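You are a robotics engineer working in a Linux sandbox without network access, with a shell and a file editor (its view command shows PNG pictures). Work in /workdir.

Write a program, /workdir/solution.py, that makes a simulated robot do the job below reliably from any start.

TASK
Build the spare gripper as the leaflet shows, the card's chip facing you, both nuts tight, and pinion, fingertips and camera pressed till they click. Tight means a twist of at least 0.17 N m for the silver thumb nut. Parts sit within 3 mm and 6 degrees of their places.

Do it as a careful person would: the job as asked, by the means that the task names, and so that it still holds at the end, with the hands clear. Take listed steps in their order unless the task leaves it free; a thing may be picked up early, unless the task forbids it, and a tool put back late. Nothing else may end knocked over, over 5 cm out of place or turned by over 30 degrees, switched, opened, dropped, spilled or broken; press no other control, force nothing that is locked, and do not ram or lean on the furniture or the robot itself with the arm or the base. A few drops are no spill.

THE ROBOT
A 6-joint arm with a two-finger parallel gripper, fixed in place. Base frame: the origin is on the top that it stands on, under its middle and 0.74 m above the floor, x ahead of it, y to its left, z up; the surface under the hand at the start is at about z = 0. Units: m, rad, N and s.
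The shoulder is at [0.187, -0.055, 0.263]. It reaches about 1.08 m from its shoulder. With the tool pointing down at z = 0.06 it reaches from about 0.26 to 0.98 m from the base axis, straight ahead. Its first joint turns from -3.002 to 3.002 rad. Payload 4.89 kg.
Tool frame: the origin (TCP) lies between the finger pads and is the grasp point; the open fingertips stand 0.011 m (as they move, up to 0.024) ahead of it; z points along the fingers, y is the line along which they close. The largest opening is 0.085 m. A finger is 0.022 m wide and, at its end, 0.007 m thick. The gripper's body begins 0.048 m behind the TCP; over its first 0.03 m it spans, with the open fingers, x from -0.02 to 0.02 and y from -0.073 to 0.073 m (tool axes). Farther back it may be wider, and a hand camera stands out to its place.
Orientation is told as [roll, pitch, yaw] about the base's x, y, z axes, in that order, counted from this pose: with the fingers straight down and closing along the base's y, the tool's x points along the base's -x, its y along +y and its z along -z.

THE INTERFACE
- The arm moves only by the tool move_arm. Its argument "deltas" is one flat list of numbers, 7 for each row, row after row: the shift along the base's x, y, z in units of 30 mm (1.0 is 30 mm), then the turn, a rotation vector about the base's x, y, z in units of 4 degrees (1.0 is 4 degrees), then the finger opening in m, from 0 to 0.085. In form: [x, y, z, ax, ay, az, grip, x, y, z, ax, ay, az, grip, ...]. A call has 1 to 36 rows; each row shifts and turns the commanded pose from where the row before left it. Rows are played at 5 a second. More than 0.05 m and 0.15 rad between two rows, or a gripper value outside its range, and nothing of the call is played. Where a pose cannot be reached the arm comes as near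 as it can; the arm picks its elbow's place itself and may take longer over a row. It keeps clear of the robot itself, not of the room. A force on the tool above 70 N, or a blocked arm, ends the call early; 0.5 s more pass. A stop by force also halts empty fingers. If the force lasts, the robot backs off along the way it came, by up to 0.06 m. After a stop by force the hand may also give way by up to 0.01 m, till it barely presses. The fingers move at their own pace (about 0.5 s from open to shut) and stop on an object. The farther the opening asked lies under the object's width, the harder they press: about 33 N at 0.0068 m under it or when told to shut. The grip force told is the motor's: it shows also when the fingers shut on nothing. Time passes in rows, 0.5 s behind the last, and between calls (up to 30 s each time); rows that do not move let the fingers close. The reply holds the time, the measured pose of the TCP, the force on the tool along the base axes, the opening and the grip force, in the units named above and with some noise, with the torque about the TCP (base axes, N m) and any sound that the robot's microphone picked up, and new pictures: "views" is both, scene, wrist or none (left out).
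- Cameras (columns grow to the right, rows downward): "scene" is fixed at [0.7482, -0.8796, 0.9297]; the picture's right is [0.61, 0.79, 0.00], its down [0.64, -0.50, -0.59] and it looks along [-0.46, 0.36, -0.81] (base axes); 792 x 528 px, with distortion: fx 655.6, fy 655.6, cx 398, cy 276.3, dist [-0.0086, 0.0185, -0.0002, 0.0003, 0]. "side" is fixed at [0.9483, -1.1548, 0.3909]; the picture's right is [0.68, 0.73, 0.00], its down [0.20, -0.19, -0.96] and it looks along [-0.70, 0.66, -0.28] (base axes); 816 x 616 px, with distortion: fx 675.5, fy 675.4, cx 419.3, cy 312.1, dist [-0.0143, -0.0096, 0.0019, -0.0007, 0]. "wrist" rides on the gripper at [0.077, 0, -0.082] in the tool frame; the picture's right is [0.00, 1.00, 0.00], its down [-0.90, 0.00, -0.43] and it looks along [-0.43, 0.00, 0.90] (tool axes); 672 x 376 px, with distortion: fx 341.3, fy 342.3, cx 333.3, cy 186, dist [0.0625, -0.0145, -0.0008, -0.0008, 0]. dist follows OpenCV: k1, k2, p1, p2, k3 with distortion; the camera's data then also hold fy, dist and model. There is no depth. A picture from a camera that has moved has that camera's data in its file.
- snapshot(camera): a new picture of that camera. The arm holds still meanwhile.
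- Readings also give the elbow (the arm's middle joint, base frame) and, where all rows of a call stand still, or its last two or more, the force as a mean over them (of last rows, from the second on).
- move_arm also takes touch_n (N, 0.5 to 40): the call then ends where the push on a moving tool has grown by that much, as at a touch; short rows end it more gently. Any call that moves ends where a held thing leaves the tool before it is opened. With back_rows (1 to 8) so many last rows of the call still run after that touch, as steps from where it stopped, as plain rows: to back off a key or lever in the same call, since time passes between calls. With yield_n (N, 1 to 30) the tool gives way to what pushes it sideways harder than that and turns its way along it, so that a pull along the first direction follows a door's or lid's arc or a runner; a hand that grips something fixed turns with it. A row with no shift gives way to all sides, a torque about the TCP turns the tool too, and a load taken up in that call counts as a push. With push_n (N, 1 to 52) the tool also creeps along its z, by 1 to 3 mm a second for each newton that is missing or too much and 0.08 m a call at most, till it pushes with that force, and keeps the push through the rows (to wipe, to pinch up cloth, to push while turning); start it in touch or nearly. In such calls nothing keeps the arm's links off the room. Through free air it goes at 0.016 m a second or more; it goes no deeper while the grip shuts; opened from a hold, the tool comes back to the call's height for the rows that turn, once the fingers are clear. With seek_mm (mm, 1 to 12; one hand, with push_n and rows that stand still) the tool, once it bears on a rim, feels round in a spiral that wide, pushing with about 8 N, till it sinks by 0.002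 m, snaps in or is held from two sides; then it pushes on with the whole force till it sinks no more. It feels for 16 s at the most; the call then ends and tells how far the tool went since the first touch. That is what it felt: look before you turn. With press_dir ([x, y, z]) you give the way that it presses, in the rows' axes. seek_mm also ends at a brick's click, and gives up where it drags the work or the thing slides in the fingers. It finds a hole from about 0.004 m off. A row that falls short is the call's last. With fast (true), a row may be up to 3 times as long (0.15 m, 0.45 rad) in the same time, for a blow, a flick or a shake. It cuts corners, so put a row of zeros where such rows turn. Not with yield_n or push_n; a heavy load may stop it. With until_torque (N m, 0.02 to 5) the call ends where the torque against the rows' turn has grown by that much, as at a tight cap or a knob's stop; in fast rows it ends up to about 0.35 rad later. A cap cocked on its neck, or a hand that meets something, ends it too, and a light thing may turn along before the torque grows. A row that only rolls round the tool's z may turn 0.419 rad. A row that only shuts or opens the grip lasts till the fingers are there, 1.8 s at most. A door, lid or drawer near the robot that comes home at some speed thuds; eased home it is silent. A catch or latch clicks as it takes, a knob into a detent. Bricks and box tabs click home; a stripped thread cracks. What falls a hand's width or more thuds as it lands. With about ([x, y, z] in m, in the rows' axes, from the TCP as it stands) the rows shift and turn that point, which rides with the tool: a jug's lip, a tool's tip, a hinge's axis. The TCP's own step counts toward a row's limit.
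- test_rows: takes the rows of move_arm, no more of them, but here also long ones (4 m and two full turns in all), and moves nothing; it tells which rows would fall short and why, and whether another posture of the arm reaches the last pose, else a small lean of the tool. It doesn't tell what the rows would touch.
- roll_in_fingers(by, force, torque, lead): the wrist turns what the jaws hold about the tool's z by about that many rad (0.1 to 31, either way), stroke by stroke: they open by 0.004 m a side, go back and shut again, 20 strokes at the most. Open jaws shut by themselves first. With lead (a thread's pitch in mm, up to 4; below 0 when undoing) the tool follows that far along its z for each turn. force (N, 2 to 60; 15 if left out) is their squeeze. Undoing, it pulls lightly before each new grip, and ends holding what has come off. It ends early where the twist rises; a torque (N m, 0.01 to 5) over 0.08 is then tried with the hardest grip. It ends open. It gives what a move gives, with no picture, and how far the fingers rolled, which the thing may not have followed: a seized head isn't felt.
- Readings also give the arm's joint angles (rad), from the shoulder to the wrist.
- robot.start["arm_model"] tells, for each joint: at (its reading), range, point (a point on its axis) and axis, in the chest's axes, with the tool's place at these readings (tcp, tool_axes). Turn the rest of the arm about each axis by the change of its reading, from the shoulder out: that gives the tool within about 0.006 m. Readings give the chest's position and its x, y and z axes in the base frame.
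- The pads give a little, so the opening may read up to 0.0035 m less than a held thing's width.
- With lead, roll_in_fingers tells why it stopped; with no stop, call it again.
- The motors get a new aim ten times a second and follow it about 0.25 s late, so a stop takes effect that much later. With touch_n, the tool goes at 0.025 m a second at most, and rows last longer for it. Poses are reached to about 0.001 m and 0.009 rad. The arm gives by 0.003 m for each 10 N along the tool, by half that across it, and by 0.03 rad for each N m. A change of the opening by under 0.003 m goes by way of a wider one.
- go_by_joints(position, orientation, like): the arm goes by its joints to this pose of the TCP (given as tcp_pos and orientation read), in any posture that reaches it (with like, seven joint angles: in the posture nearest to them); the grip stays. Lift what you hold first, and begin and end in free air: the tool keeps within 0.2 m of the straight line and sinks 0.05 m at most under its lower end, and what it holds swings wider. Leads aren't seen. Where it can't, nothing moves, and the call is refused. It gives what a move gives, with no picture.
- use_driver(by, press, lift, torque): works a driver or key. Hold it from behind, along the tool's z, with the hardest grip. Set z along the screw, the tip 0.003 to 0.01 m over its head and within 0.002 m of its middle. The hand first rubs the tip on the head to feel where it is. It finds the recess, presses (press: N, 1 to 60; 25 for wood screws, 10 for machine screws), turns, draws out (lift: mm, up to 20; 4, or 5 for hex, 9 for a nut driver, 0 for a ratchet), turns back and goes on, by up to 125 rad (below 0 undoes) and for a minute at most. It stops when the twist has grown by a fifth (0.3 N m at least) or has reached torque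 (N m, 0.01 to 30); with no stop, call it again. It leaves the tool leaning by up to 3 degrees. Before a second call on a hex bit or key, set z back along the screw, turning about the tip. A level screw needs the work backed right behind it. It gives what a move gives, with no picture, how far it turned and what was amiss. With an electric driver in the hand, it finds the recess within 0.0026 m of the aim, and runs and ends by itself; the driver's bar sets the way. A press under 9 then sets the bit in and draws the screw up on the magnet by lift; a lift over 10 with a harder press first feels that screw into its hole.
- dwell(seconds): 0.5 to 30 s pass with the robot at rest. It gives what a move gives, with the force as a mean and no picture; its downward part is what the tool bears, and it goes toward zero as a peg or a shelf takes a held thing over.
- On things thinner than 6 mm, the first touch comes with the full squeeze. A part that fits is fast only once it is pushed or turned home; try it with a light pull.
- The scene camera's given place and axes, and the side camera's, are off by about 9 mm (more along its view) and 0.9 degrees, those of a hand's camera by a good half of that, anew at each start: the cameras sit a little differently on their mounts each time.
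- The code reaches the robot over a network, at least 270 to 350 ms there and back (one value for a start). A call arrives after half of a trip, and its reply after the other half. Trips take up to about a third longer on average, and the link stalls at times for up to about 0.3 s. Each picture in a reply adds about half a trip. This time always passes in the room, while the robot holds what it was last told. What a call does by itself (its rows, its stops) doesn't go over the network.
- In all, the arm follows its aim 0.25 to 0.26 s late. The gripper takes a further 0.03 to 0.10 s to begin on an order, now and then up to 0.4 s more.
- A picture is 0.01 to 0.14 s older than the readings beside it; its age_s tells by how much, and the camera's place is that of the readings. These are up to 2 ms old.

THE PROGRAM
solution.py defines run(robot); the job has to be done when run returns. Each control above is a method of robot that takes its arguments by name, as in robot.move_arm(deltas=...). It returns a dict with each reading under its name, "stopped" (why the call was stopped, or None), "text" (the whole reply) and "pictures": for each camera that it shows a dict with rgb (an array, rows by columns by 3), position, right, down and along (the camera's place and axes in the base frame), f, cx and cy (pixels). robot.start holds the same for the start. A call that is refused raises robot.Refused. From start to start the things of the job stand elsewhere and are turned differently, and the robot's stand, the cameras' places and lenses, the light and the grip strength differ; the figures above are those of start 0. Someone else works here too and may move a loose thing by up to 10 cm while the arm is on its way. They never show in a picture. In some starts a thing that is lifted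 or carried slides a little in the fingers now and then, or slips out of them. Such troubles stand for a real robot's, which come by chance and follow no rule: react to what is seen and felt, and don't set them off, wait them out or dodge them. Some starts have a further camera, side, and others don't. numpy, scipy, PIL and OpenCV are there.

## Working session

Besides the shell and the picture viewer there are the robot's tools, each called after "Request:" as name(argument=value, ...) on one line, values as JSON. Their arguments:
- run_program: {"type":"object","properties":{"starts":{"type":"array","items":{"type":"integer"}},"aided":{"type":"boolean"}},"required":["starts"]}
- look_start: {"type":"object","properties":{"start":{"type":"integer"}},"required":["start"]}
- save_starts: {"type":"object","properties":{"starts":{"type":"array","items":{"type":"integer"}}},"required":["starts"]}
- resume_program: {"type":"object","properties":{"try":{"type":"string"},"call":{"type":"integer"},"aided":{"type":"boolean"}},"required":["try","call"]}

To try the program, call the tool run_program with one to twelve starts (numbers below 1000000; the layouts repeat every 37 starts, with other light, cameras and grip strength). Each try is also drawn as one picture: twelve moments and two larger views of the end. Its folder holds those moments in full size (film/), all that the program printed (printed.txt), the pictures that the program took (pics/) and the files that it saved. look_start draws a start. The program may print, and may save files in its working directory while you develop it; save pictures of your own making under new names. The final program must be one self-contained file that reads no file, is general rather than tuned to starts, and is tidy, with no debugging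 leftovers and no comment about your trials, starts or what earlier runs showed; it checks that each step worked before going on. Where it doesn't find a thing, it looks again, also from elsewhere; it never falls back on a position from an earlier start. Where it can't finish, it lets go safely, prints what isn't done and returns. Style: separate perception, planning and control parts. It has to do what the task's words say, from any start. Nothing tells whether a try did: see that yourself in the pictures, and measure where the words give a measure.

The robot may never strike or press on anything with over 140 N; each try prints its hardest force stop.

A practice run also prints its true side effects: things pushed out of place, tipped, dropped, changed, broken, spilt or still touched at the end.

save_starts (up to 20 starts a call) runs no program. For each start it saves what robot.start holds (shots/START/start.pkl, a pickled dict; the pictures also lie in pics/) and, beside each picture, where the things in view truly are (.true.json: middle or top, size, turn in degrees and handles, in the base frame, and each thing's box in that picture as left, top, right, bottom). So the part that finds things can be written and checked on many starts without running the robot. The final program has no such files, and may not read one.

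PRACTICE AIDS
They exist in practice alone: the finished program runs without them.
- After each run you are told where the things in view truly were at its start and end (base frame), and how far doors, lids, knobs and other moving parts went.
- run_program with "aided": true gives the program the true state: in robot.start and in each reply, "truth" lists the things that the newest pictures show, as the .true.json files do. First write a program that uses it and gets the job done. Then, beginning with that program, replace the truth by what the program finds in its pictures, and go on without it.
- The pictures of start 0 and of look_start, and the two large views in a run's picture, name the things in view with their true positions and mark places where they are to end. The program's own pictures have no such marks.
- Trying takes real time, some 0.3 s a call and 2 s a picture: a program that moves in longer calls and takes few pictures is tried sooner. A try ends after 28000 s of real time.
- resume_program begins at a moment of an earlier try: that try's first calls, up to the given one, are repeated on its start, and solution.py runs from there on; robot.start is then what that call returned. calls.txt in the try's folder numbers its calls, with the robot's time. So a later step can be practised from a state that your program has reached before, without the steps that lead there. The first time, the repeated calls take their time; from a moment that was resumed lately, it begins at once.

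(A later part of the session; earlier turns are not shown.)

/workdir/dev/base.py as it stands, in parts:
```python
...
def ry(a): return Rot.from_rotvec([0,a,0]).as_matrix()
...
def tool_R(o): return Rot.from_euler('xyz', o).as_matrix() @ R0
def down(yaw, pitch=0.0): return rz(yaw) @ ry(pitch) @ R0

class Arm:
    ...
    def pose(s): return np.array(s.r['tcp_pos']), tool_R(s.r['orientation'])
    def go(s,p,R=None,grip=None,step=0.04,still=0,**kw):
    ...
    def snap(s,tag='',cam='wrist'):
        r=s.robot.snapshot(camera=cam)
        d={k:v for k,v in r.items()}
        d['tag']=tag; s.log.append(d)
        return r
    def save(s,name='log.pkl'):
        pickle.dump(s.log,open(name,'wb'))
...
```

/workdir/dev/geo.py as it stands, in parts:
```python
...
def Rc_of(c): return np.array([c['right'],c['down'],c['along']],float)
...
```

View /workdir/tmp/a.png

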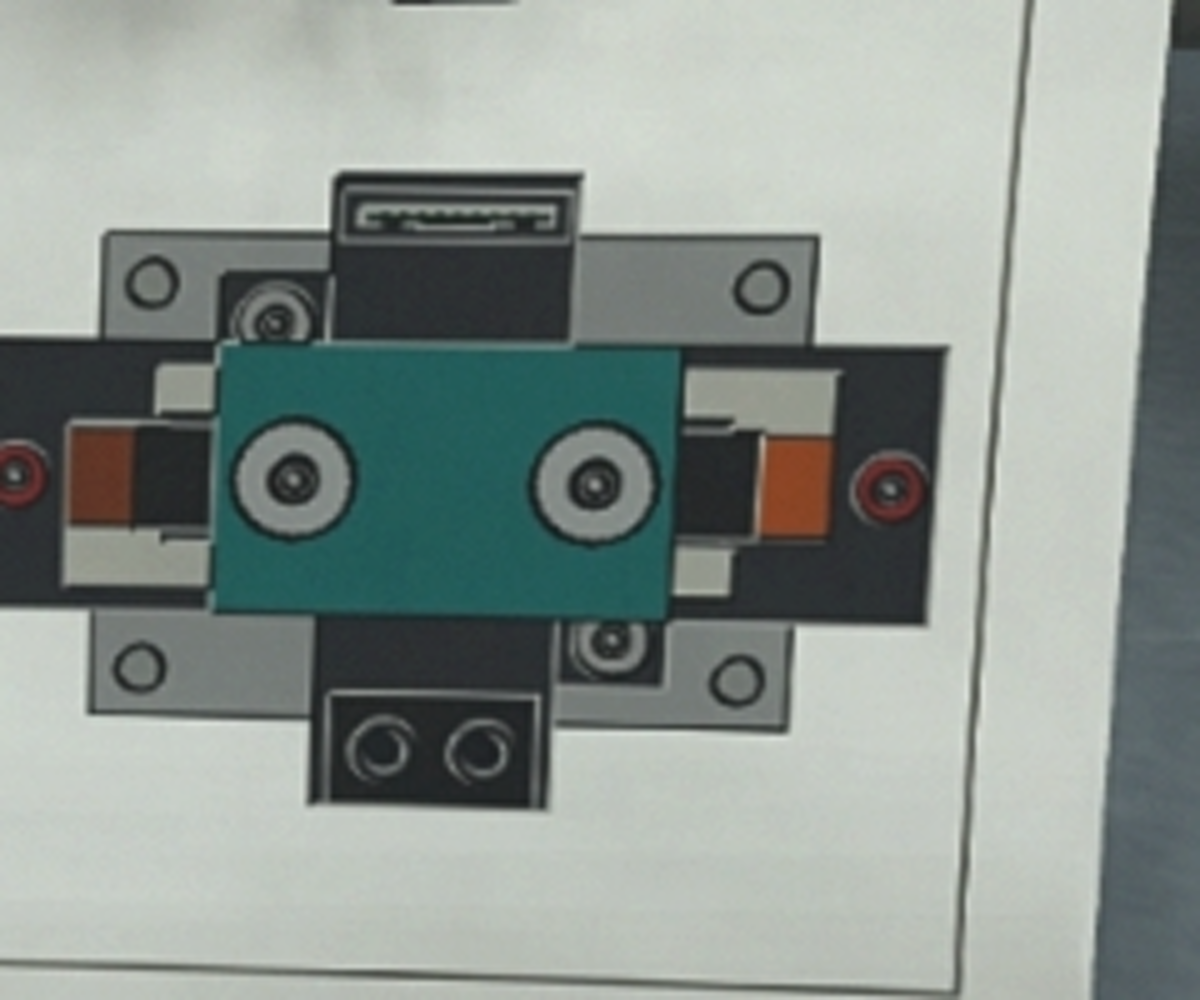

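View /workdir/tmp/b.png

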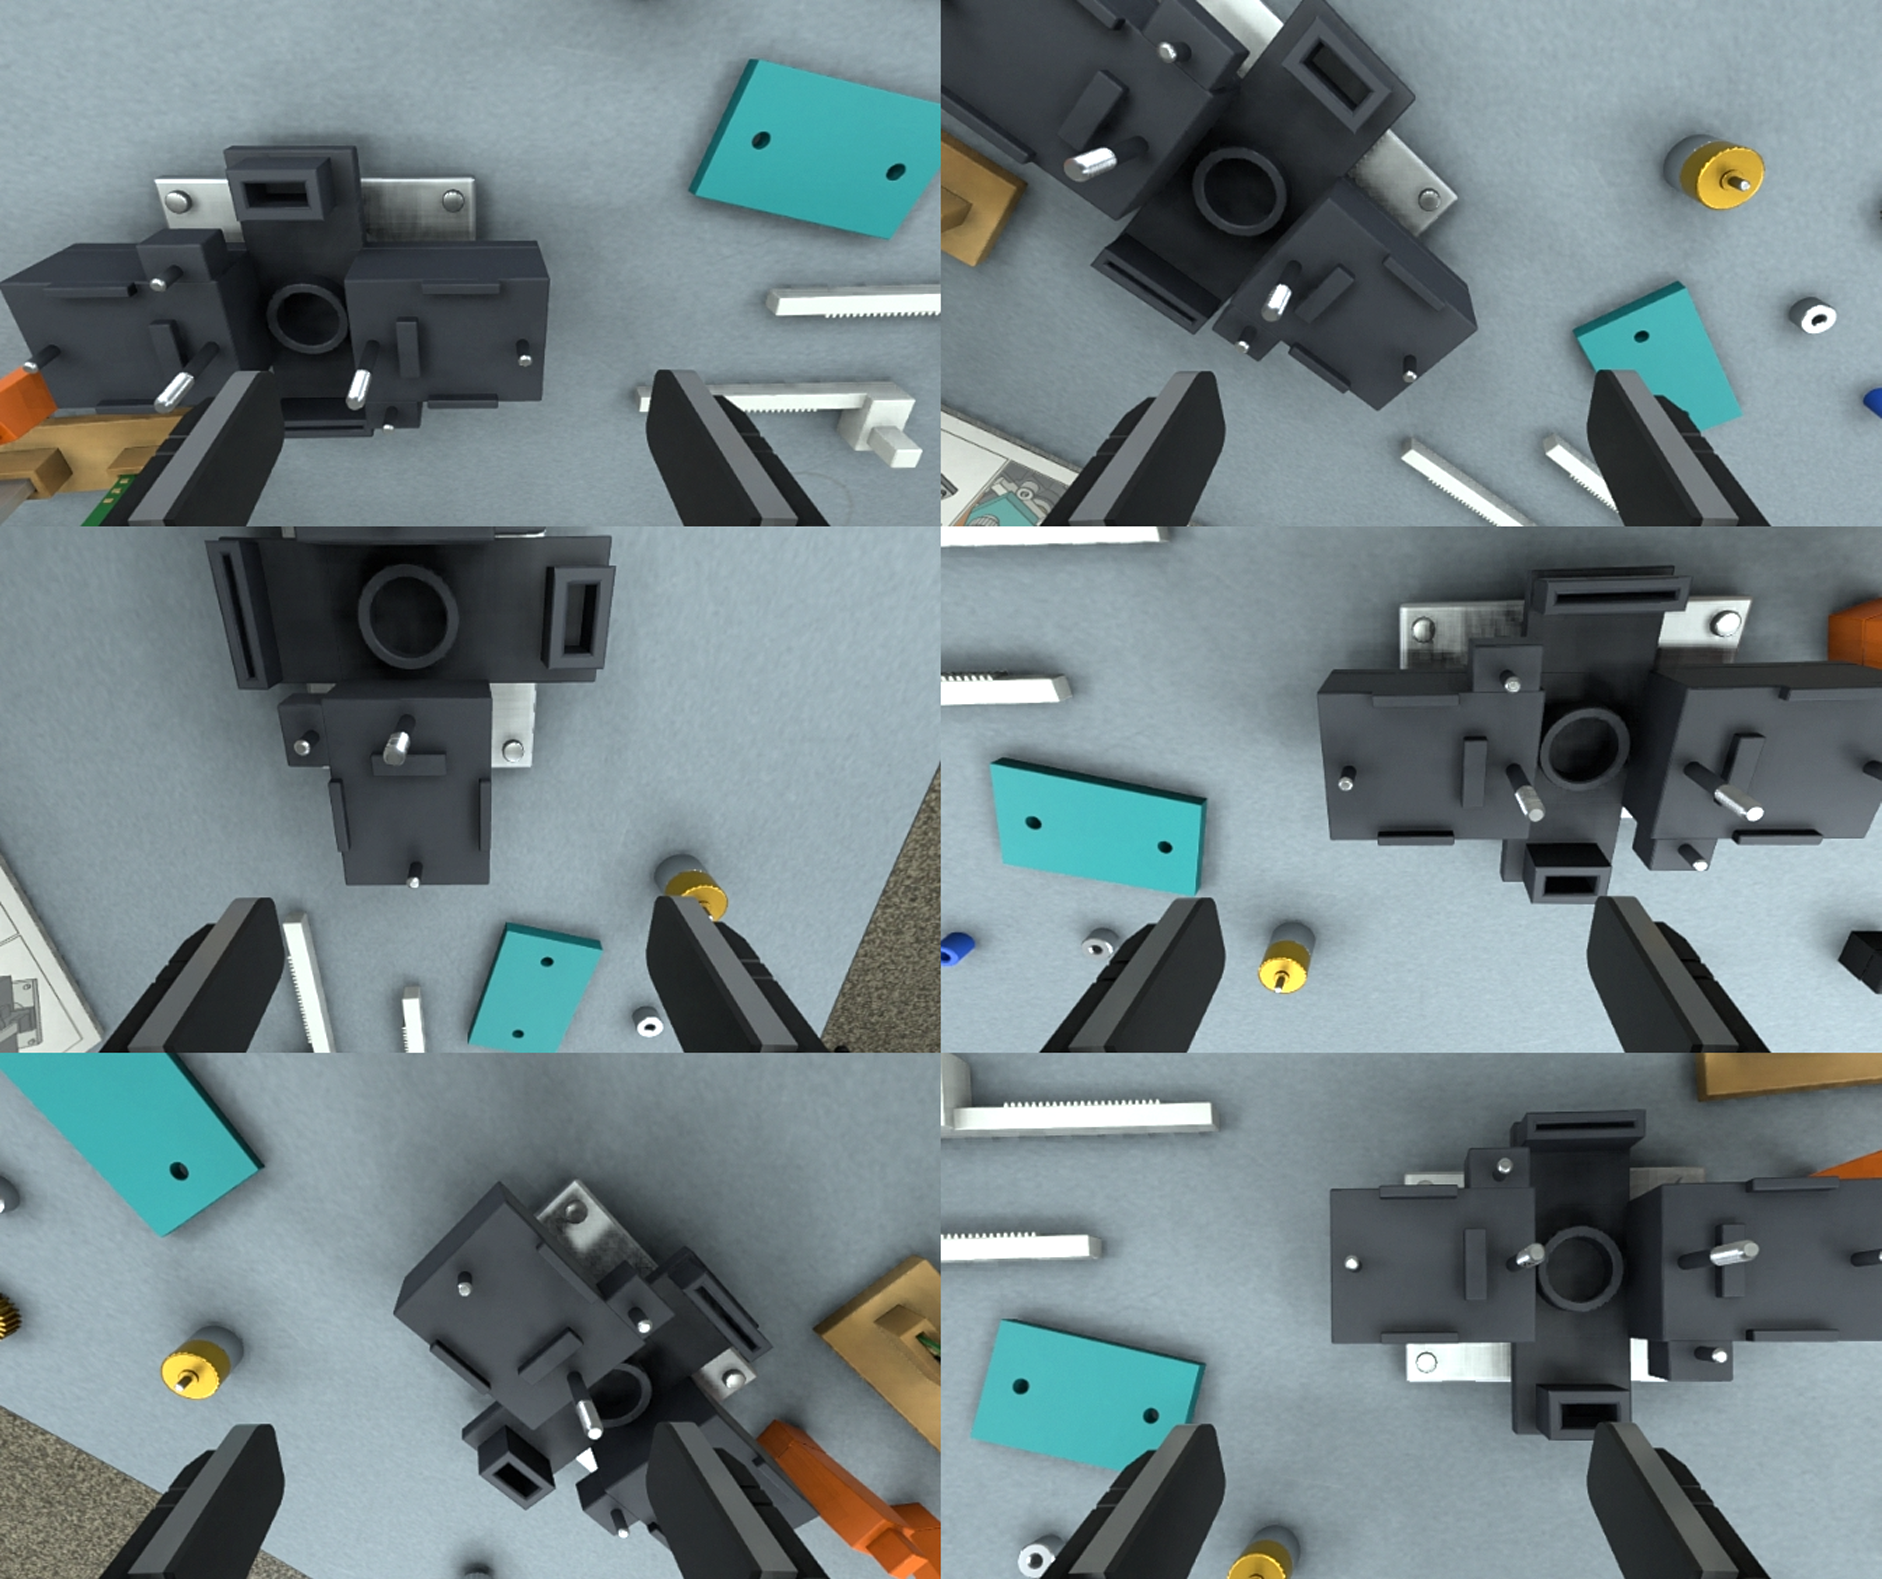

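```bash
cd /workdir; cat > dev/ex2.py <<'E'
def run(robot):
    a=Arm(robot)
    def view(t,yaw,pitch,zmin,dist=0.15,tag='',up=0.0):
        R=down(np.radians(yaw),np.radians(pitch))
        c=np.array([0.077,0,-0.082]); ax=np.array([-0.43,0,0.903])
        ax=ry(up)@ax
        while True:
            p=np.array(t)-R@(c+ax*dist)
            pts=np.array([[0.011,0,0.012],[-0.011,0,0.012],[0.11,0,-0.06],[0.04,0,-0.05]])
            if (p+pts@R.T)[:,2].min()>zmin: break
            dist+=0.005
        if abs(yaw-view.yaw)>150: a.go(a.p,down(np.radians((yaw+view.yaw)/2)))
        view.yaw=yaw
        a.go(p,R,still=2); r=a.snap(tag); a.log[-1]['read']={k:v for k,v in a.r.items() if k not in('pictures','truth')}
        print(tag,yaw,pitch,np.round(np.array(a.r['tcp_pos'])-p,4),np.round(Rot.from_matrix(a.pose()[1]@R.T).as_rotvec(),4))
    view.yaw=0
    a.go([0.3,-0.47,0.35])
    H=[0.26,-0.465,0.05]
    for yaw,pitch in [(0,0),(-45,25),(-90,0),(-135,-15),(-180,0),(-180,-25),(-180,25),(-225,0),(-90,25),(0,-20),(45,0)]:
        view(H,yaw,pitch,0.105,0.19,'house')
    for t,tag,z in [([0.41,-0.67,0.01],'motor',0.055),([0.38,-0.76,0.005],'small',0.05),([0.245,-0.775,0.01],'rack',0.05)]:
        for yaw,pitch in ([(0,20),(0,-20),(-90,0),(-180,-25),(-180,10)] if tag!='small' else [(-180,0),(-90,-20),(0,0)]):
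            view(t,yaw,pitch,z,0.15,tag)
    a.go([0.3,-0.6,0.2]); a.go([0.35,-0.35,0.2])
    for t,tag,z in [([0.41,-0.28,0.01],'tips',0.05),([0.225,-0.32,0.035],'finger',0.1),([0.17,-0.3,0.04],'holder',0.1)]:
        for yaw,pitch in ([(-180,-30),(-180,15),(-120,-20),(-60,-15),(0,10)] if tag!='finger' else [(0,0),(-60,-20),(-130,-30),(-180,-35),(-230,-25)]):
            view(t,yaw,pitch,z,0.15,tag)
    a.go([0.4,-0.5,0.3],down(-0.8))
    a.go([0.62,-0.82,0.3],down(-0.8),still=2); a.snap('hand','side')
    for g in [0.05,0.025,0.012,0.0]:
        a.go(a.p,grip=g,still=4); print(g,a.r['opening'],a.r['finger_force']); a.snap('hand','side'); a.snap('handw')
    a.go(a.p,down(-0.8-np.pi/2),grip=0.03,still=3); a.snap('hand','side')
    a.save()
E
cat dev/base.py dev/ex2.py > solution.py
```

```text
(no output)
```

Request:
run_program(starts=[0])

```text
start 0: the program ran to its end; ended at 151 s after 98 calls; force stops 0; side effects: none; picture: runs/005_start0/film.png
truly, at the start (base frame, m): gear motor middle [0.4, -0.624, 0.019], turned 101.0 degrees; teal cover plate middle [0.326, -0.708, 0.004], turned 76.0 degrees; blue spacer middle [0.398, -0.806, 0.006], turned 69.0 degrees; steel roller middle [0.398, -0.729, 0.005], turned 72.0 degrees; red end stop middle [0.342, -0.256, 0.007], turned 122.0 degrees; toothed rack middle [0.244, -0.773, 0.016], turned 92.0 degrees; orange finger middle [0.234, -0.367, 0.037], turned 110.0 degrees; blue spacer middle [0.327, -0.914, 0.006], turned 125.0 degrees; steel roller middle [0.213, -0.923, 0.005], turned 83.0 degrees; red end stop middle [0.468, -0.097, 0.007], turned 65.0 degrees; toothed rack middle [0.184, -0.716, 0.016], turned 92.0 degrees; orange finger middle [0.221, -0.27, 0.037],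 turned 55.0 degrees; green circuit card middle [0.162, -0.387, 0.031], turned 94.0 degrees; camera bracket middle [0.156, -0.312, 0.045], turned 94.0 degrees; brass pinion middle [0.457, -0.709, 0.005], turned 104.0 degrees; rubber fingertip middle [0.405, -0.306, 0.012], turned 91.0 degrees
truly, at the end (base frame, m): gear motor middle [0.4, -0.624, 0.019], turned 101.0 degrees; teal cover plate middle [0.326, -0.708, 0.004], turned 76.0 degrees; blue spacer middle [0.398, -0.806, 0.006], turned 69.0 degrees; steel roller middle [0.398, -0.729, 0.005], turned 72.0 degrees; red end stop middle [0.342, -0.256, 0.007], turned 122.0 degrees; toothed rack middle [0.244, -0.773, 0.016], turned 92.0 degrees; orange finger middle [0.234, -0.367, 0.037], turned 110.0 degrees; blue spacer middle [0.327, -0.914, 0.006], turned 125.0 degrees; steel roller middle [0.213, -0.923, 0.005], turned 83.0 degrees; red end stop middle [0.468, -0.097, 0.007], turned 65.0 degrees; toothed rack middle [0.184, -0.716, 0.016], turned 92.0 degrees; orange finger middle [0.221, -0.27, 0.037], turned 55.0 degrees; green circuit card middle [0.162, -0.387, 0.031], turned 94.0 degrees; camera bracket middle [0.156, -0.312, 0.045], turned 94.0 degrees; brass pinion middle [0.457, -0.709, 0.005], turned 104.0 degrees; rubber fingertip middle [0.405, -0.306, 0.012], turned 91.0 degrees
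45 25 [ 0.001  -0.0004 -0.0004] [-0.0035  0.0016  0.0051]
house -90 0 [-0.0001  0.      0.0008] [ 0.005   0.002  -0.0002]
house -135 -15 [0.0001 0.0002 0.0001] [ 0.002  -0.0034  0.0005]
house -180 0 [ 0.0001 -0.0009  0.0008] [-0.002   0.     -0.0036]
house -180 -25 [-0.0005 -0.0006 -0.0002] [-0.0045 -0.0013  0.0037]
house -180 25 [ 0.0011 -0.0002  0.0008] [0.0018 0.0033 0.0024]
house -225 0 [ 0.0006 -0.0003  0.0002] [-0.0021  0.0021 -0.0002]
house -90 25 [ 0.0011 -0.0002 -0.0005] [0.0017 0.0018 0.0006]
house 0 -20 [ 0.0002 -0.0015  0.0005] [-0.0019  0.0021  0.0013]
house 45 0 [ 0.0007 -0.0007  0.001 ] [0.     0.     0.0016]
motor 0 20 [ 0.001   0.0008 -0.0019] [ 0.0066 -0.0001 -0.0004]
motor 0 -20 [-0.     -0.0007  0.0004] [0.0019 0.0031 0.0007]
motor -90 0 [-0.001  -0.0015 -0.0003] [-0.004   0.001   0.0018]
motor -180 -25 [-0.001  -0.0003 -0.0005] [-0.      0.0017  0.0016]
motor -180 10 [-0.0013 -0.0003 -0.0004] [-0.      0.0015  0.0016]
small -180 0 [ 0.0009 -0.0004 -0.0009] [ 0.004  -0.002   0.0016]
small -90 -20 [ 0.0001 -0.0013 -0.0006] [-0.0009  0.0019  0.0051]
small 0 0 [ 0.0008 -0.0007 -0.0006] [0.    0.    0.001]
rack 0 20 [ 0.0013 -0.0003 -0.001 ] [ 0.0028 -0.0021  0.001 ]
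rack 0 -20 [ 0.0008 -0.0003 -0.0009] [-0.      0.0011  0.007 ]
rack -90 0 [-0.0006 -0.0011 -0.0006] [ 0.002  -0.002  -0.0002]
rack -180 -25 [ 0.0001 -0.0011 -0.0007] [-0.0018  0.0037  0.0004]
rack -180 10 [-0.0001 -0.0001 -0.0006] [-0.0029 -0.0035  0.0051]
tips -180 -30 [ 0.0008  0.0021 -0.0007] [-0.0017 -0.0056  0.0026]
tips -180 15 [-0.001  -0.0004 -0.0002] [ 0.0019 -0.0022  0.0041]
tips -120 -20 [ 0.0002 -0.0003 -0.0002] [ 0.0026 -0.0037 -0.0009]
tips -60 -15 [-0.0003 -0.      0.0002] [ 0.0008 -0.0018  0.0007]
tips 0 10 [-0.0004 -0.0005 -0.0004] [-0.003   0.0015  0.0005]
finger 0 0 [-0.0006 -0.0006  0.0005] [-0.002 -0.     0.003]
finger -60 -20 [ 0.0023 -0.0069 -0.0002] [0.036  0.0629 0.2045]
finger -130 -30 [-0.0545 -0.0233 -0.0013] [0.2635 0.0366 1.4097]
finger -180 -35 [-0.0537 -0.0231 -0.0014] [ 0.321  -0.1757  1.3816]
finger -230 -25 [-0.0532 -0.0236 -0.0003] [-0.0875 -0.1698  1.4188]
holder -180 -30 [-0.0533 -0.0224 -0.0024] [ 0.1952 -0.1744  1.4092]
holder -180 15 [ 0.0067 -0.0218 -0.0014] [-0.4603  0.3486  1.3541]
holder -120 -20 [-0.0278 -0.0461  0.001 ] [ 0.0471 -0.137   0.3768]
holder -60 -15 [-0.0216 -0.045   0.0006] [ 0.1218 -0.076   0.0579]
holder 0 10 [-0.0221 -0.0448  0.0004] [0.1361 0.0664 0.0012]
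0.05 0.05 0.1
0.025 0.0251 0.0
0.012 0.0121 0.1
0.0 0.0 25.1
```

```bash
cd /workdir; python3 -c "
import pickle,cv2,numpy as np
L=pickle.load(open('runs/005_start0/log.pkl','rb'))
for i,d in enumerate(L):
    if i in (2,29,30,31,32,36): print(i,d['tag'],d['read']['text'],d['pictures']['wrist']['position'],d['pictures']['wrist']['right'],d['pictures']['wrist']['age_s'])
print([(i,d['tag']) for i,d in enumerate(L)])
c=[d['pictures']['side']['rgb'][:,:,::-1] for d in L if d['tag']=='hand']
cv2.imwrite('tmp/a.png',np.hstack([cv2.resize(cv2.convertScaleAbs(x[0:330,230:560],alpha=2.2),None,fx=1.8,fy=1.8,interpolation=cv2.INTER_CUBIC) for x in (c[0],c[2],c[5])]))
"
```

```text
2 house time: 11.5
tcp_pos: [0.2599, -0.4603, 0.1404]
orientation: [-0.002, 0.005, -1.571]
force: [-0.1, -0.4, -0.1]
mean force: [0.06, -0.17, 0.38]
moment: [0.0, 0.0, -0.06]
opening: 0.0851
finger_force: 0.2
joint angles: [-1.431, 0.284, 0.0, 2.112, 2.389, 1.571, 0.141]
elbow: [0.0864, -0.1195, 0.6701]
joints allow a turn about the tool's z of: [2.793, -3.142]
chest position: [0.0001, -0.0, 0.2629]
chest axes: [[1.0, 0.0, 0.0], [0.0, 1.0, 0.0], [0.0, 0.0, 1.0]] [ 0.2605 -0.3839  0.2221] [ 1.     -0.0011 -0.0025] 0.03
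29 finger time: 105.7
tcp_pos: [0.224, -0.3206, 0.116]
orientation: [-0.002, 0.0, 0.003]
force: [-0.2, -0.1, -0.2]
mean force: [-0.7, -0.5, -0.14]
moment: [0.0, 0.03, -0.03]
opening: 0.0851
finger_force: 0.1
joint angles: [-1.48, 0.052, 0.0, 2.519, 2.571, 1.571, -1.484]
elbow: [0.0688, -0.024, 0.6859]
joints allow a turn about the tool's z of: [4.538, -1.571]
chest position: [0.0001, -0.0, 0.2629]
chest axes: [[1.0, 0.0, 0.0], [0.0, 1.0, 0.0], [0.0, 0.0, 1.0]] [ 0.1475 -0.3207  0.1972] [-0.0028  1.     -0.0024] 0.044
30 finger time: 108.3
tcp_pos: [0.2098, -0.2965, 0.1174]
orientation: [-0.031, -0.283, -0.833]
force: [-0.5, -0.2, -0.2]
moment: [0.0, 0.0, 0.03]
opening: 0.0851
finger_force: 0.1
joint angles: [-1.67, -0.061, 0.0, 2.789, 2.943, 1.384, -0.813]
elbow: [0.0701, 0.0238, 0.6854]
out of reach, approached as far as the arm can: row 7 (row 7: the arm would meet the robot's body; short by 0.003 m and 0.07 rad)
joints allow a turn about the tool's z of: [3.84, -2.094]
chest position: [0.0001, -0.0, 0.2629]
chest axes: [[1.0, 0.0, 0.0], [0.0, 1.0, 0.0], [0.0, 0.0, 1.0]] [ 0.1471 -0.2233  0.1738] [ 0.7445  0.667  -0.0316] 0.048
31 finger time: 109.8
tcp_pos: [0.2098, -0.2964, 0.1174]
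orientation: [-0.032, -0.281, -0.839]
force: [-0.2, -0.4, 0.9]
moment: [0.0, -0.01, 0.0]
opening: 0.0851
finger_force: 0.1
joint angles: [-1.669, -0.061, 0.0, 2.789, 2.944, 1.386, -0.805]
elbow: [0.0701, 0.0238, 0.6854]
out of reach, approached as far as the arm can: row 1 (row 1: the arm would meet the robot's body; short by 0.006 m and 0.122 rad)
joints allow a turn about the tool's z of: [3.84, -2.269]
chest position: [0.0001, -0.0, 0.2629]
chest axes: [[1.0, 0.0, 0.0], [0.0, 1.0, 0.0], [0.0, 0.0, 1.0]] [ 0.148  -0.223   0.1739] [ 0.7501  0.6606 -0.0319] 0.041
32 finger time: 112.8
tcp_pos: [0.2483, -0.3431, 0.1166]
orientation: [-0.126, -0.293, -1.69]
force: [0.0, -0.6, -0.9]
mean force: [-0.15, 0.17, 0.03]
moment: [0.01, 0.02, 0.01]
opening: 0.0851
finger_force: 0.2
joint angles: [-1.271, 0.173, 0.0, 2.545, 2.936, 1.803, 0.412]
elbow: [0.0886, -0.069, 0.6821]
joints allow a turn about the tool's z of: [2.618, -3.316]
chest position: [0.0001, -0.0, 0.2629]
chest axes: [[1.0, 0.0, 0.0], [0.0, 1.0, 0.0], [0.0, 0.0, 1.0]] [ 0.2698 -0.2478  0.1712] [ 0.9809 -0.1536 -0.1197] 0.038
36 holder time: 122.2
tcp_pos: [0.1562, -0.3219, 0.1165]
orientation: [0.117, -0.258, -1.752]
force: [-0.7, -0.5, 0.1]
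moment: [0.01, 0.0, 0.01]
opening: 0.0851
finger_force: 0.0
joint angles: [-1.794, -0.023, 0.0, 2.784, 3.014, 1.443, -0.04]
elbow: [0.07, 0.0073, 0.6866]
out of reach, approached as far as the arm can: row 1 (row 1: the arm would meet the robot's body; short by 0.005 m and 0.14 rad)
joints allow a turn about the tool's z of: [2.967, -2.967]
chest position: [0.0001, -0.0, 0.2629]
chest axes: [[1.0, 0.0, 0.0], [0.0, 1.0, 0.0], [0.0, 0.0, 1.0]] [ 0.1644 -0.2269  0.1748] [ 0.9821 -0.1507  0.1131] 0.044
[(0, 'house'), (1, 'house'), (2, 'house'), (3, 'house'), (4, 'house'), (5, 'house'), (6, 'house'), (7, 'house'), (8, 'house'), (9, 'house'), (10, 'house'), (11, 'motor'), (12, 'motor'), (13, 'motor'), (14, 'motor'), (15, 'motor'), (16, 'small'), (17, 'small'), (18, 'small'), (19, 'rack'), (20, 'rack'), (21, 'rack'), (22, 'rack'), (23, 'rack'), (24, 'tips'), (25, 'tips'), (26, 'tips'), (27, 'tips'), (28, 'tips'), (29, 'finger'), (30, 'finger'), (31, 'finger'), (32, 'finger'), (33, 'finger'), (34, 'holder'), (35, 'holder'), (36, 'holder'), (37, 'holder'), (38, 'holder'), (39, 'hand'), (40, 'hand'), (41, 'handw'), (42, 'hand'), (43, 'handw'), (44, 'hand'), (45, 'handw'), (46, 'hand'), (47, 'handw'), (48, 'hand')]
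```

View /workdir/tmp/a.png

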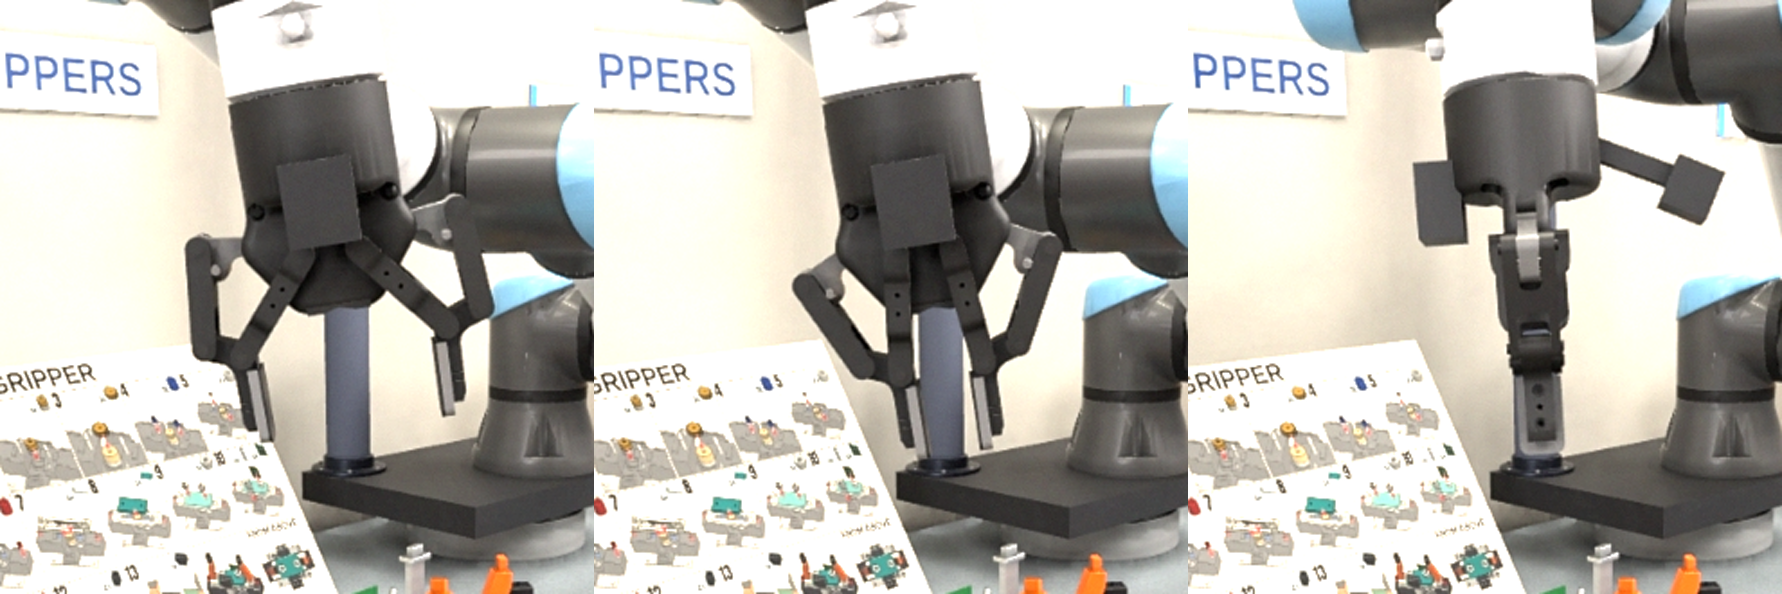

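```bash
cd /workdir; cat > dev/mont.py <<'E'
import pickle,cv2,numpy as np,sys
def mont(ims,cols,scale=1.0,out='tmp/a.png',gain=1.4,labels=None):
    ims=[cv2.resize(cv2.convertScaleAbs(np.ascontiguousarray(i[:,:,::-1]),alpha=gain),None,fx=scale,fy=scale,interpolation=cv2.INTER_CUBIC if scale>1 else cv2.INTER_AREA) for i in ims]
    h=max(i.shape[0] for i in ims); w=max(i.shape[1] for i in ims)
    ims=[np.pad(i,((0,h-i.shape[0]),(0,w-i.shape[1]),(0,0))) for i in ims]
    if labels:
        for i,l in zip(ims,labels): cv2.putText(i,str(l),(4,18),0,0.6,(0,255,255),2)
    while len(ims)%cols: ims.append(np.zeros_like(ims[0]))
    cv2.imwrite(out,np.vstack([np.hstack(ims[i:i+cols]) for i in range(0,len(ims),cols)]))
E
python3 -c "
import sys; sys.path.insert(0,'dev')
from mont import *
L=pickle.load(open('runs/005_start0/log.pkl','rb'))
I=[12,14,17,20,22,24]
mont([L[i]['pictures']['wrist']['rgb'] for i in I],2,1.4,'tmp/a.png',labels=I)
I=[26,29,30,32,35,38]
mont([L[i]['pictures']['wrist']['rgb'] for i in I],2,1.4,'tmp/b.png',labels=I)
"
```

```text
(no output)
```

View /workdir/tmp/a.png

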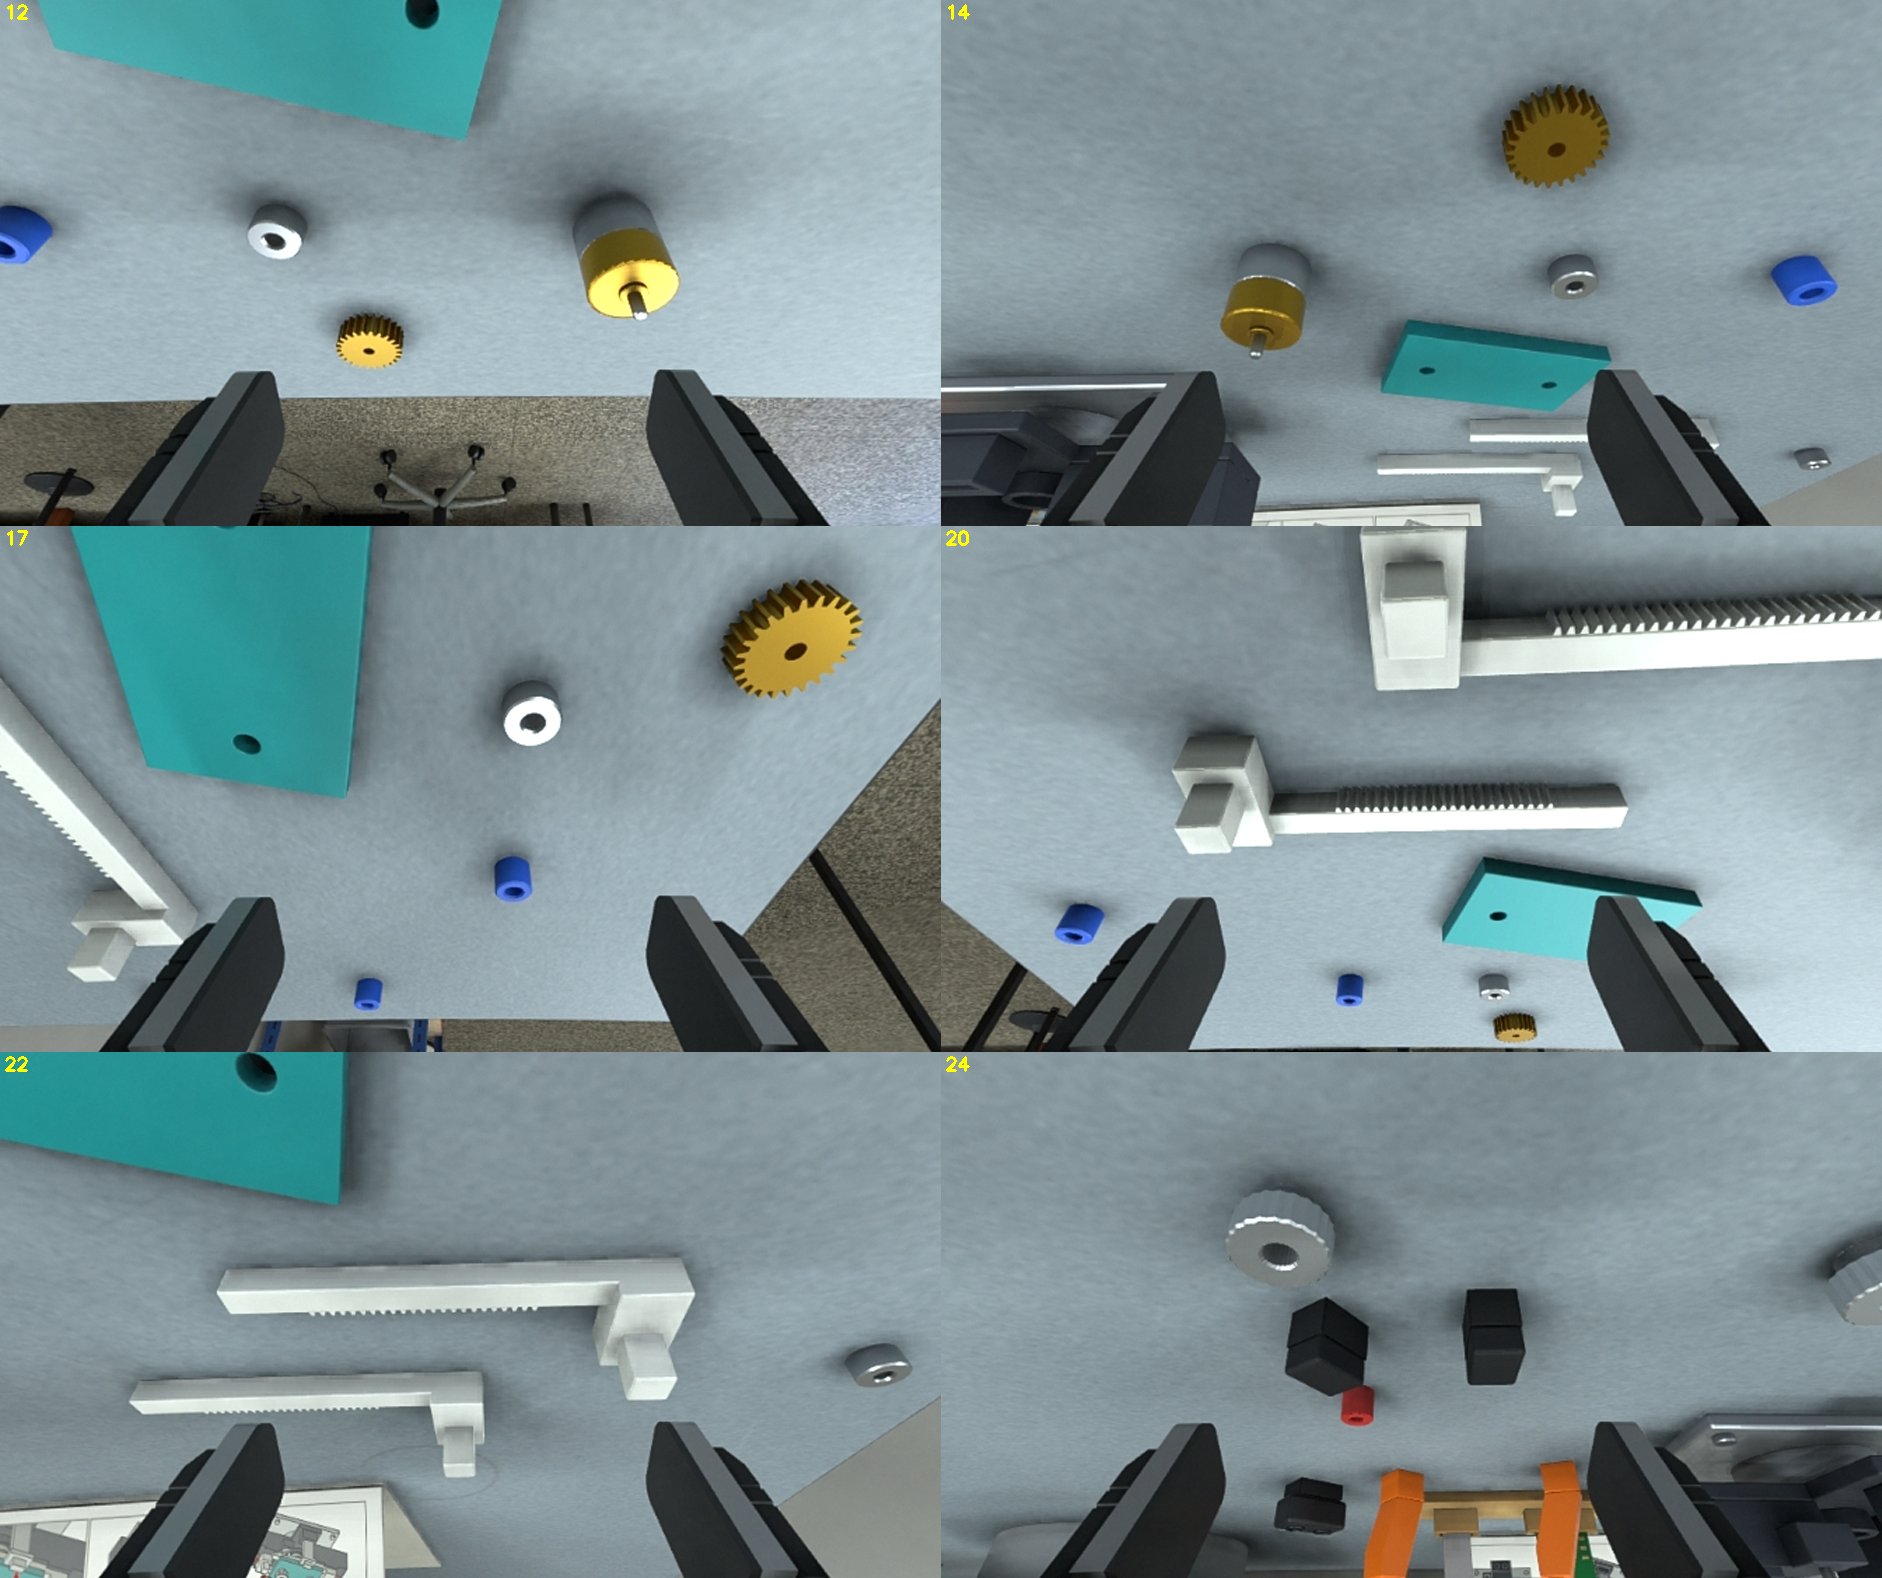

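View /workdir/tmp/b.png

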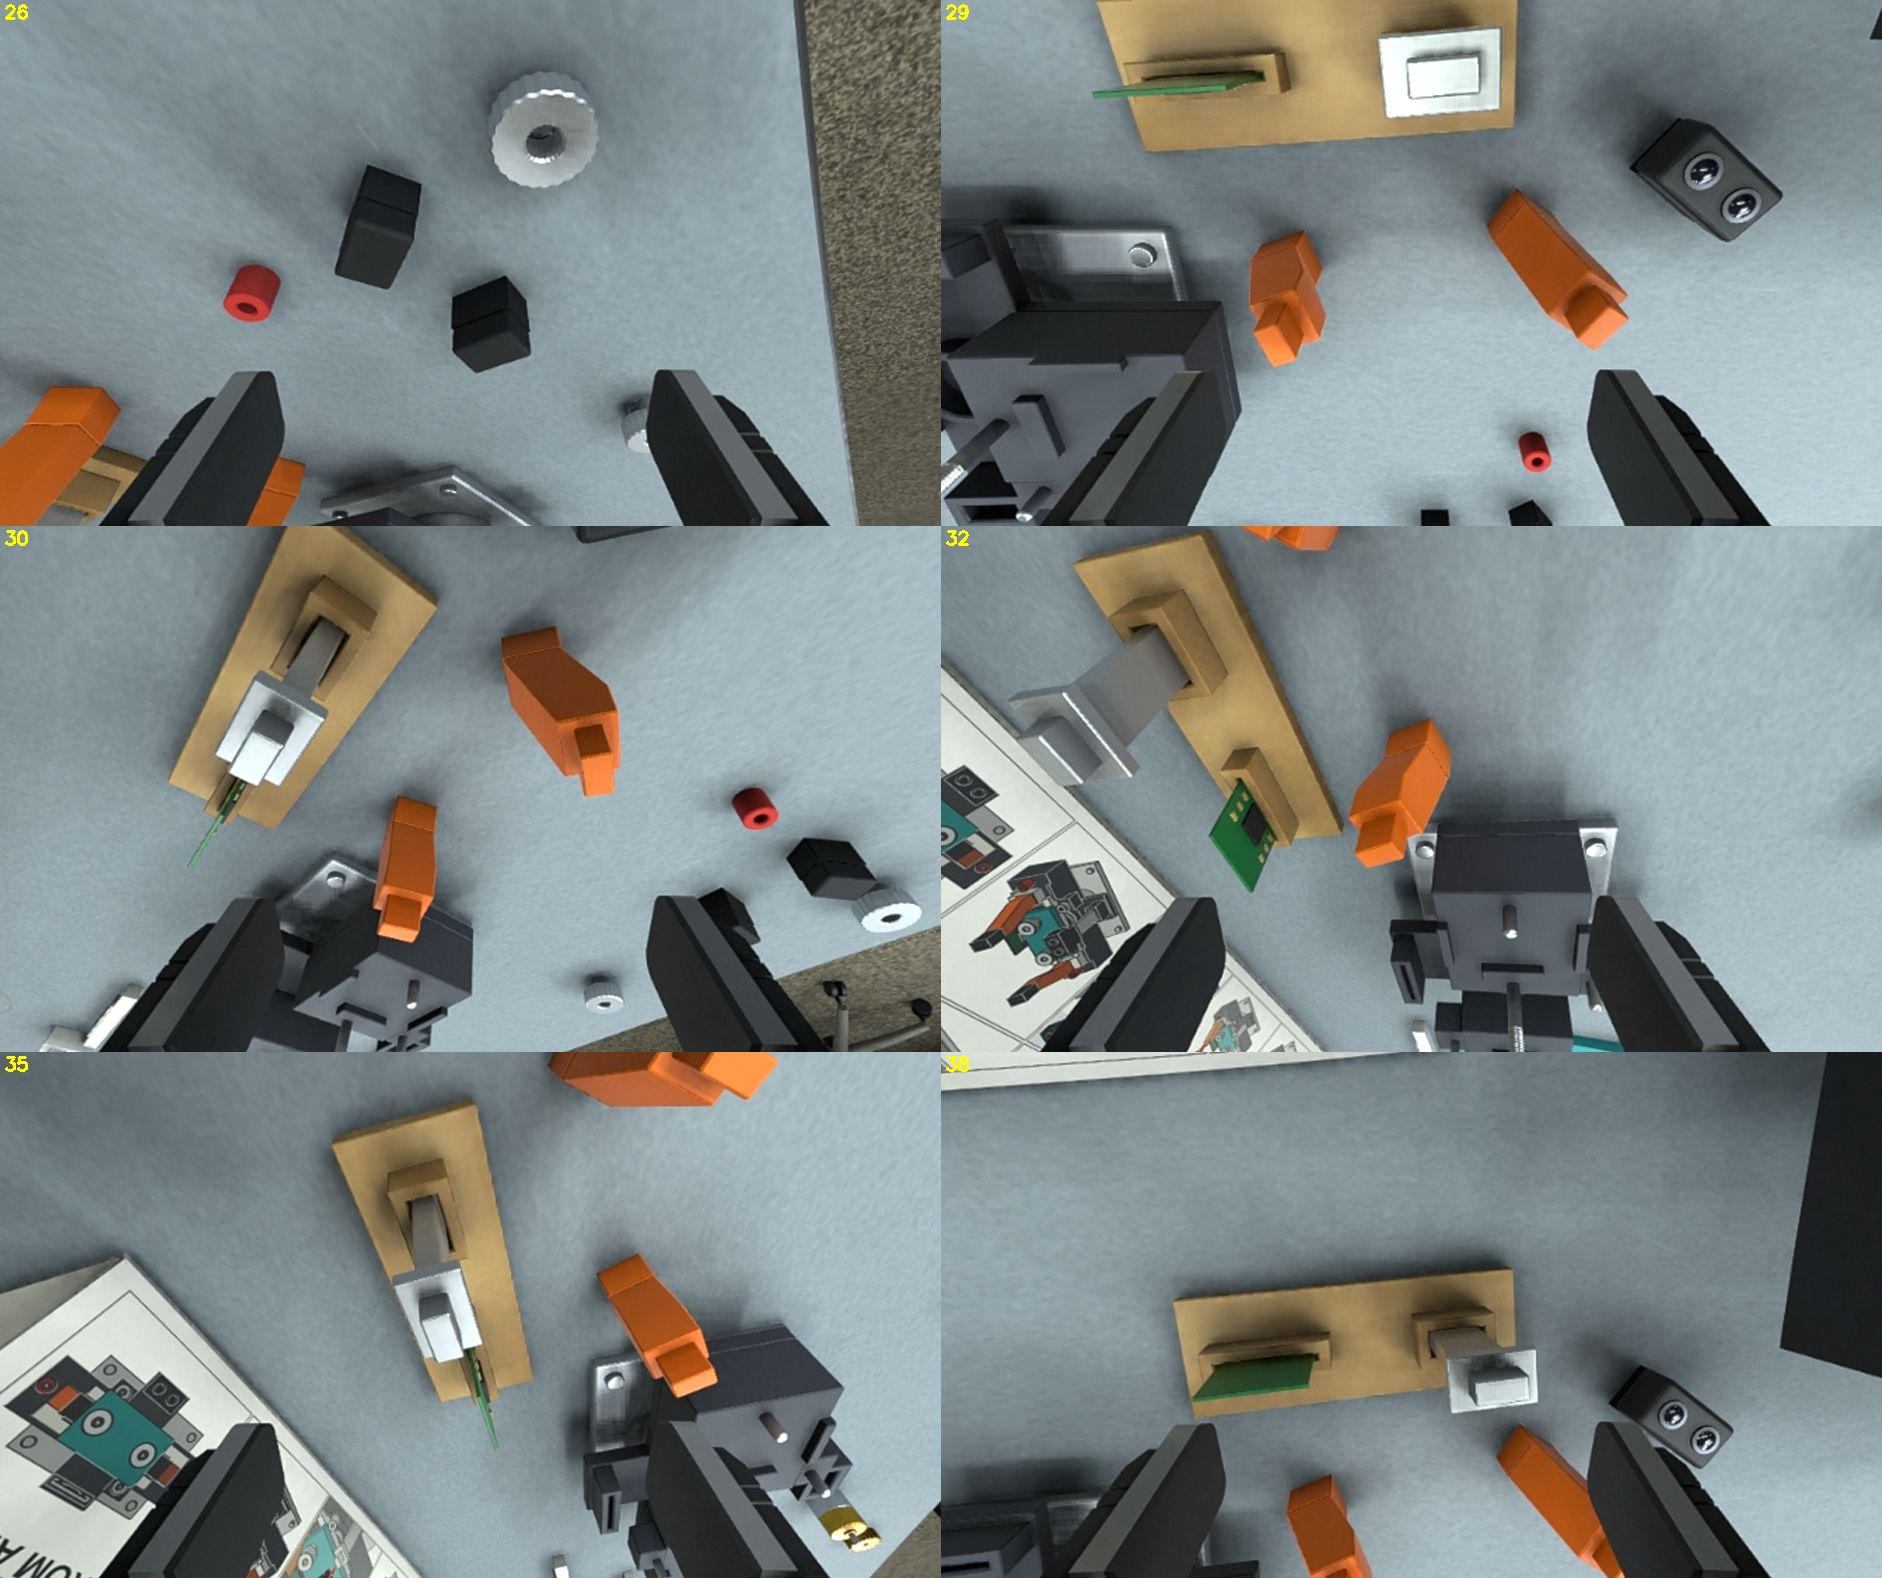

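```bash
cd /workdir; cat > tmp/m.py <<'E'
import sys; sys.path.insert(0,'dev')
from base import *; from geo import *
np.set_printoptions(precision=5,suppress=True,linewidth=160)
L=pickle.load(open('runs/005_start0/log.pkl','rb'))
A=[]
for d in L[:30]:
    c=d['pictures']['wrist']; R=tool_R(d['read']['orientation']); p=np.array(d['read']['tcp_pos'])
    Rc=Rc_of(c).T
    A.append(np.r_[R.T@(c['position']-p), Rot.from_matrix(R.T@Rc).as_euler('xyz',degrees=True)])
A=np.array(A); print(A[:8]); print(A.mean(0),A.std(0))
A=[]
for s in range(40):
    st=pickle.load(open(f'shots/{s}/start.pkl','rb')); c=st['pictures']['wrist']
    R=tool_R(st['orientation']); p=np.array(st['tcp_pos']); Rc=Rc_of(c).T
    A.append(np.r_[R.T@(c['position']-p), Rot.from_matrix(R.T@Rc).as_euler('xyz',degrees=True),c['f'],c['fy'],c['cx'],c['cy'],c['dist'][:2]])
A=np.array(A); print(A[:5]); print(A.mean(0),A.std(0))
E
python3 tmp/m.py
python3 -c "
import sys; sys.path.insert(0,'dev')
from mont import *
mont([pickle.load(open(f'shots/{s}/start.pkl','rb'))['pictures']['wrist']['rgb'] for s in range(1,21)],4,0.7,gain=1,labels=range(1,21))
"
```

```text
[[  0.0768    0.0002   -0.081   -25.44269  -0.06949  90.05487]
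 [  0.07694   0.00036  -0.08135 -25.57587   0.04176  90.07967]
 [  0.07681   0.00042  -0.08132 -25.48819  -0.03057  90.05213]
 [  0.07723   0.00003  -0.08119 -25.59424   0.03185  90.0433 ]
 [  0.0769   -0.00011  -0.081   -25.49367   0.01836  90.02563]
 [  0.07736  -0.00033  -0.08149 -25.48751   0.04142  90.03734]
 [  0.07689  -0.00031  -0.08101 -25.52521   0.10015  90.03797]
 [  0.07729  -0.00055  -0.0813  -25.46637   0.11635  89.98711]]
[  0.07692   0.0001   -0.08116 -25.49663  -0.01287  90.04524] [0.00029 0.00027 0.00021 0.05406 0.05462 0.03006]
[[  0.0764    0.       -0.0811  -25.46066  -0.04124  90.06698 341.3     342.3     333.3     186.        0.0625   -0.0145 ]
 [  0.0771   -0.0004   -0.0812  -25.45546  -0.01226  90.01201 341.3     342.3     333.3     186.        0.0625   -0.0145 ]
 [  0.0774    0.0002   -0.0809  -25.46064  -0.06354  89.99938 341.3     342.3     333.3     186.        0.0625   -0.0145 ]
 [  0.0775    0.0001   -0.0809  -25.44783  -0.07989  90.00593 341.3     342.3     333.3     186.        0.0625   -0.0145 ]
 [  0.0773    0.0004   -0.0812  -25.39659   0.00285  89.97164 341.3     342.3     333.3     186.        0.0625   -0.0145 ]]
[  0.07683   0.       -0.081   -25.48701  -0.00622  89.99362 341.3     342.3     333.3     186.        0.0625   -0.0145 ] [0.0004  0.00038 0.00025 0.04643 0.05175 0.05528 0.      0.      0.      0.      0.      0.     ]
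```

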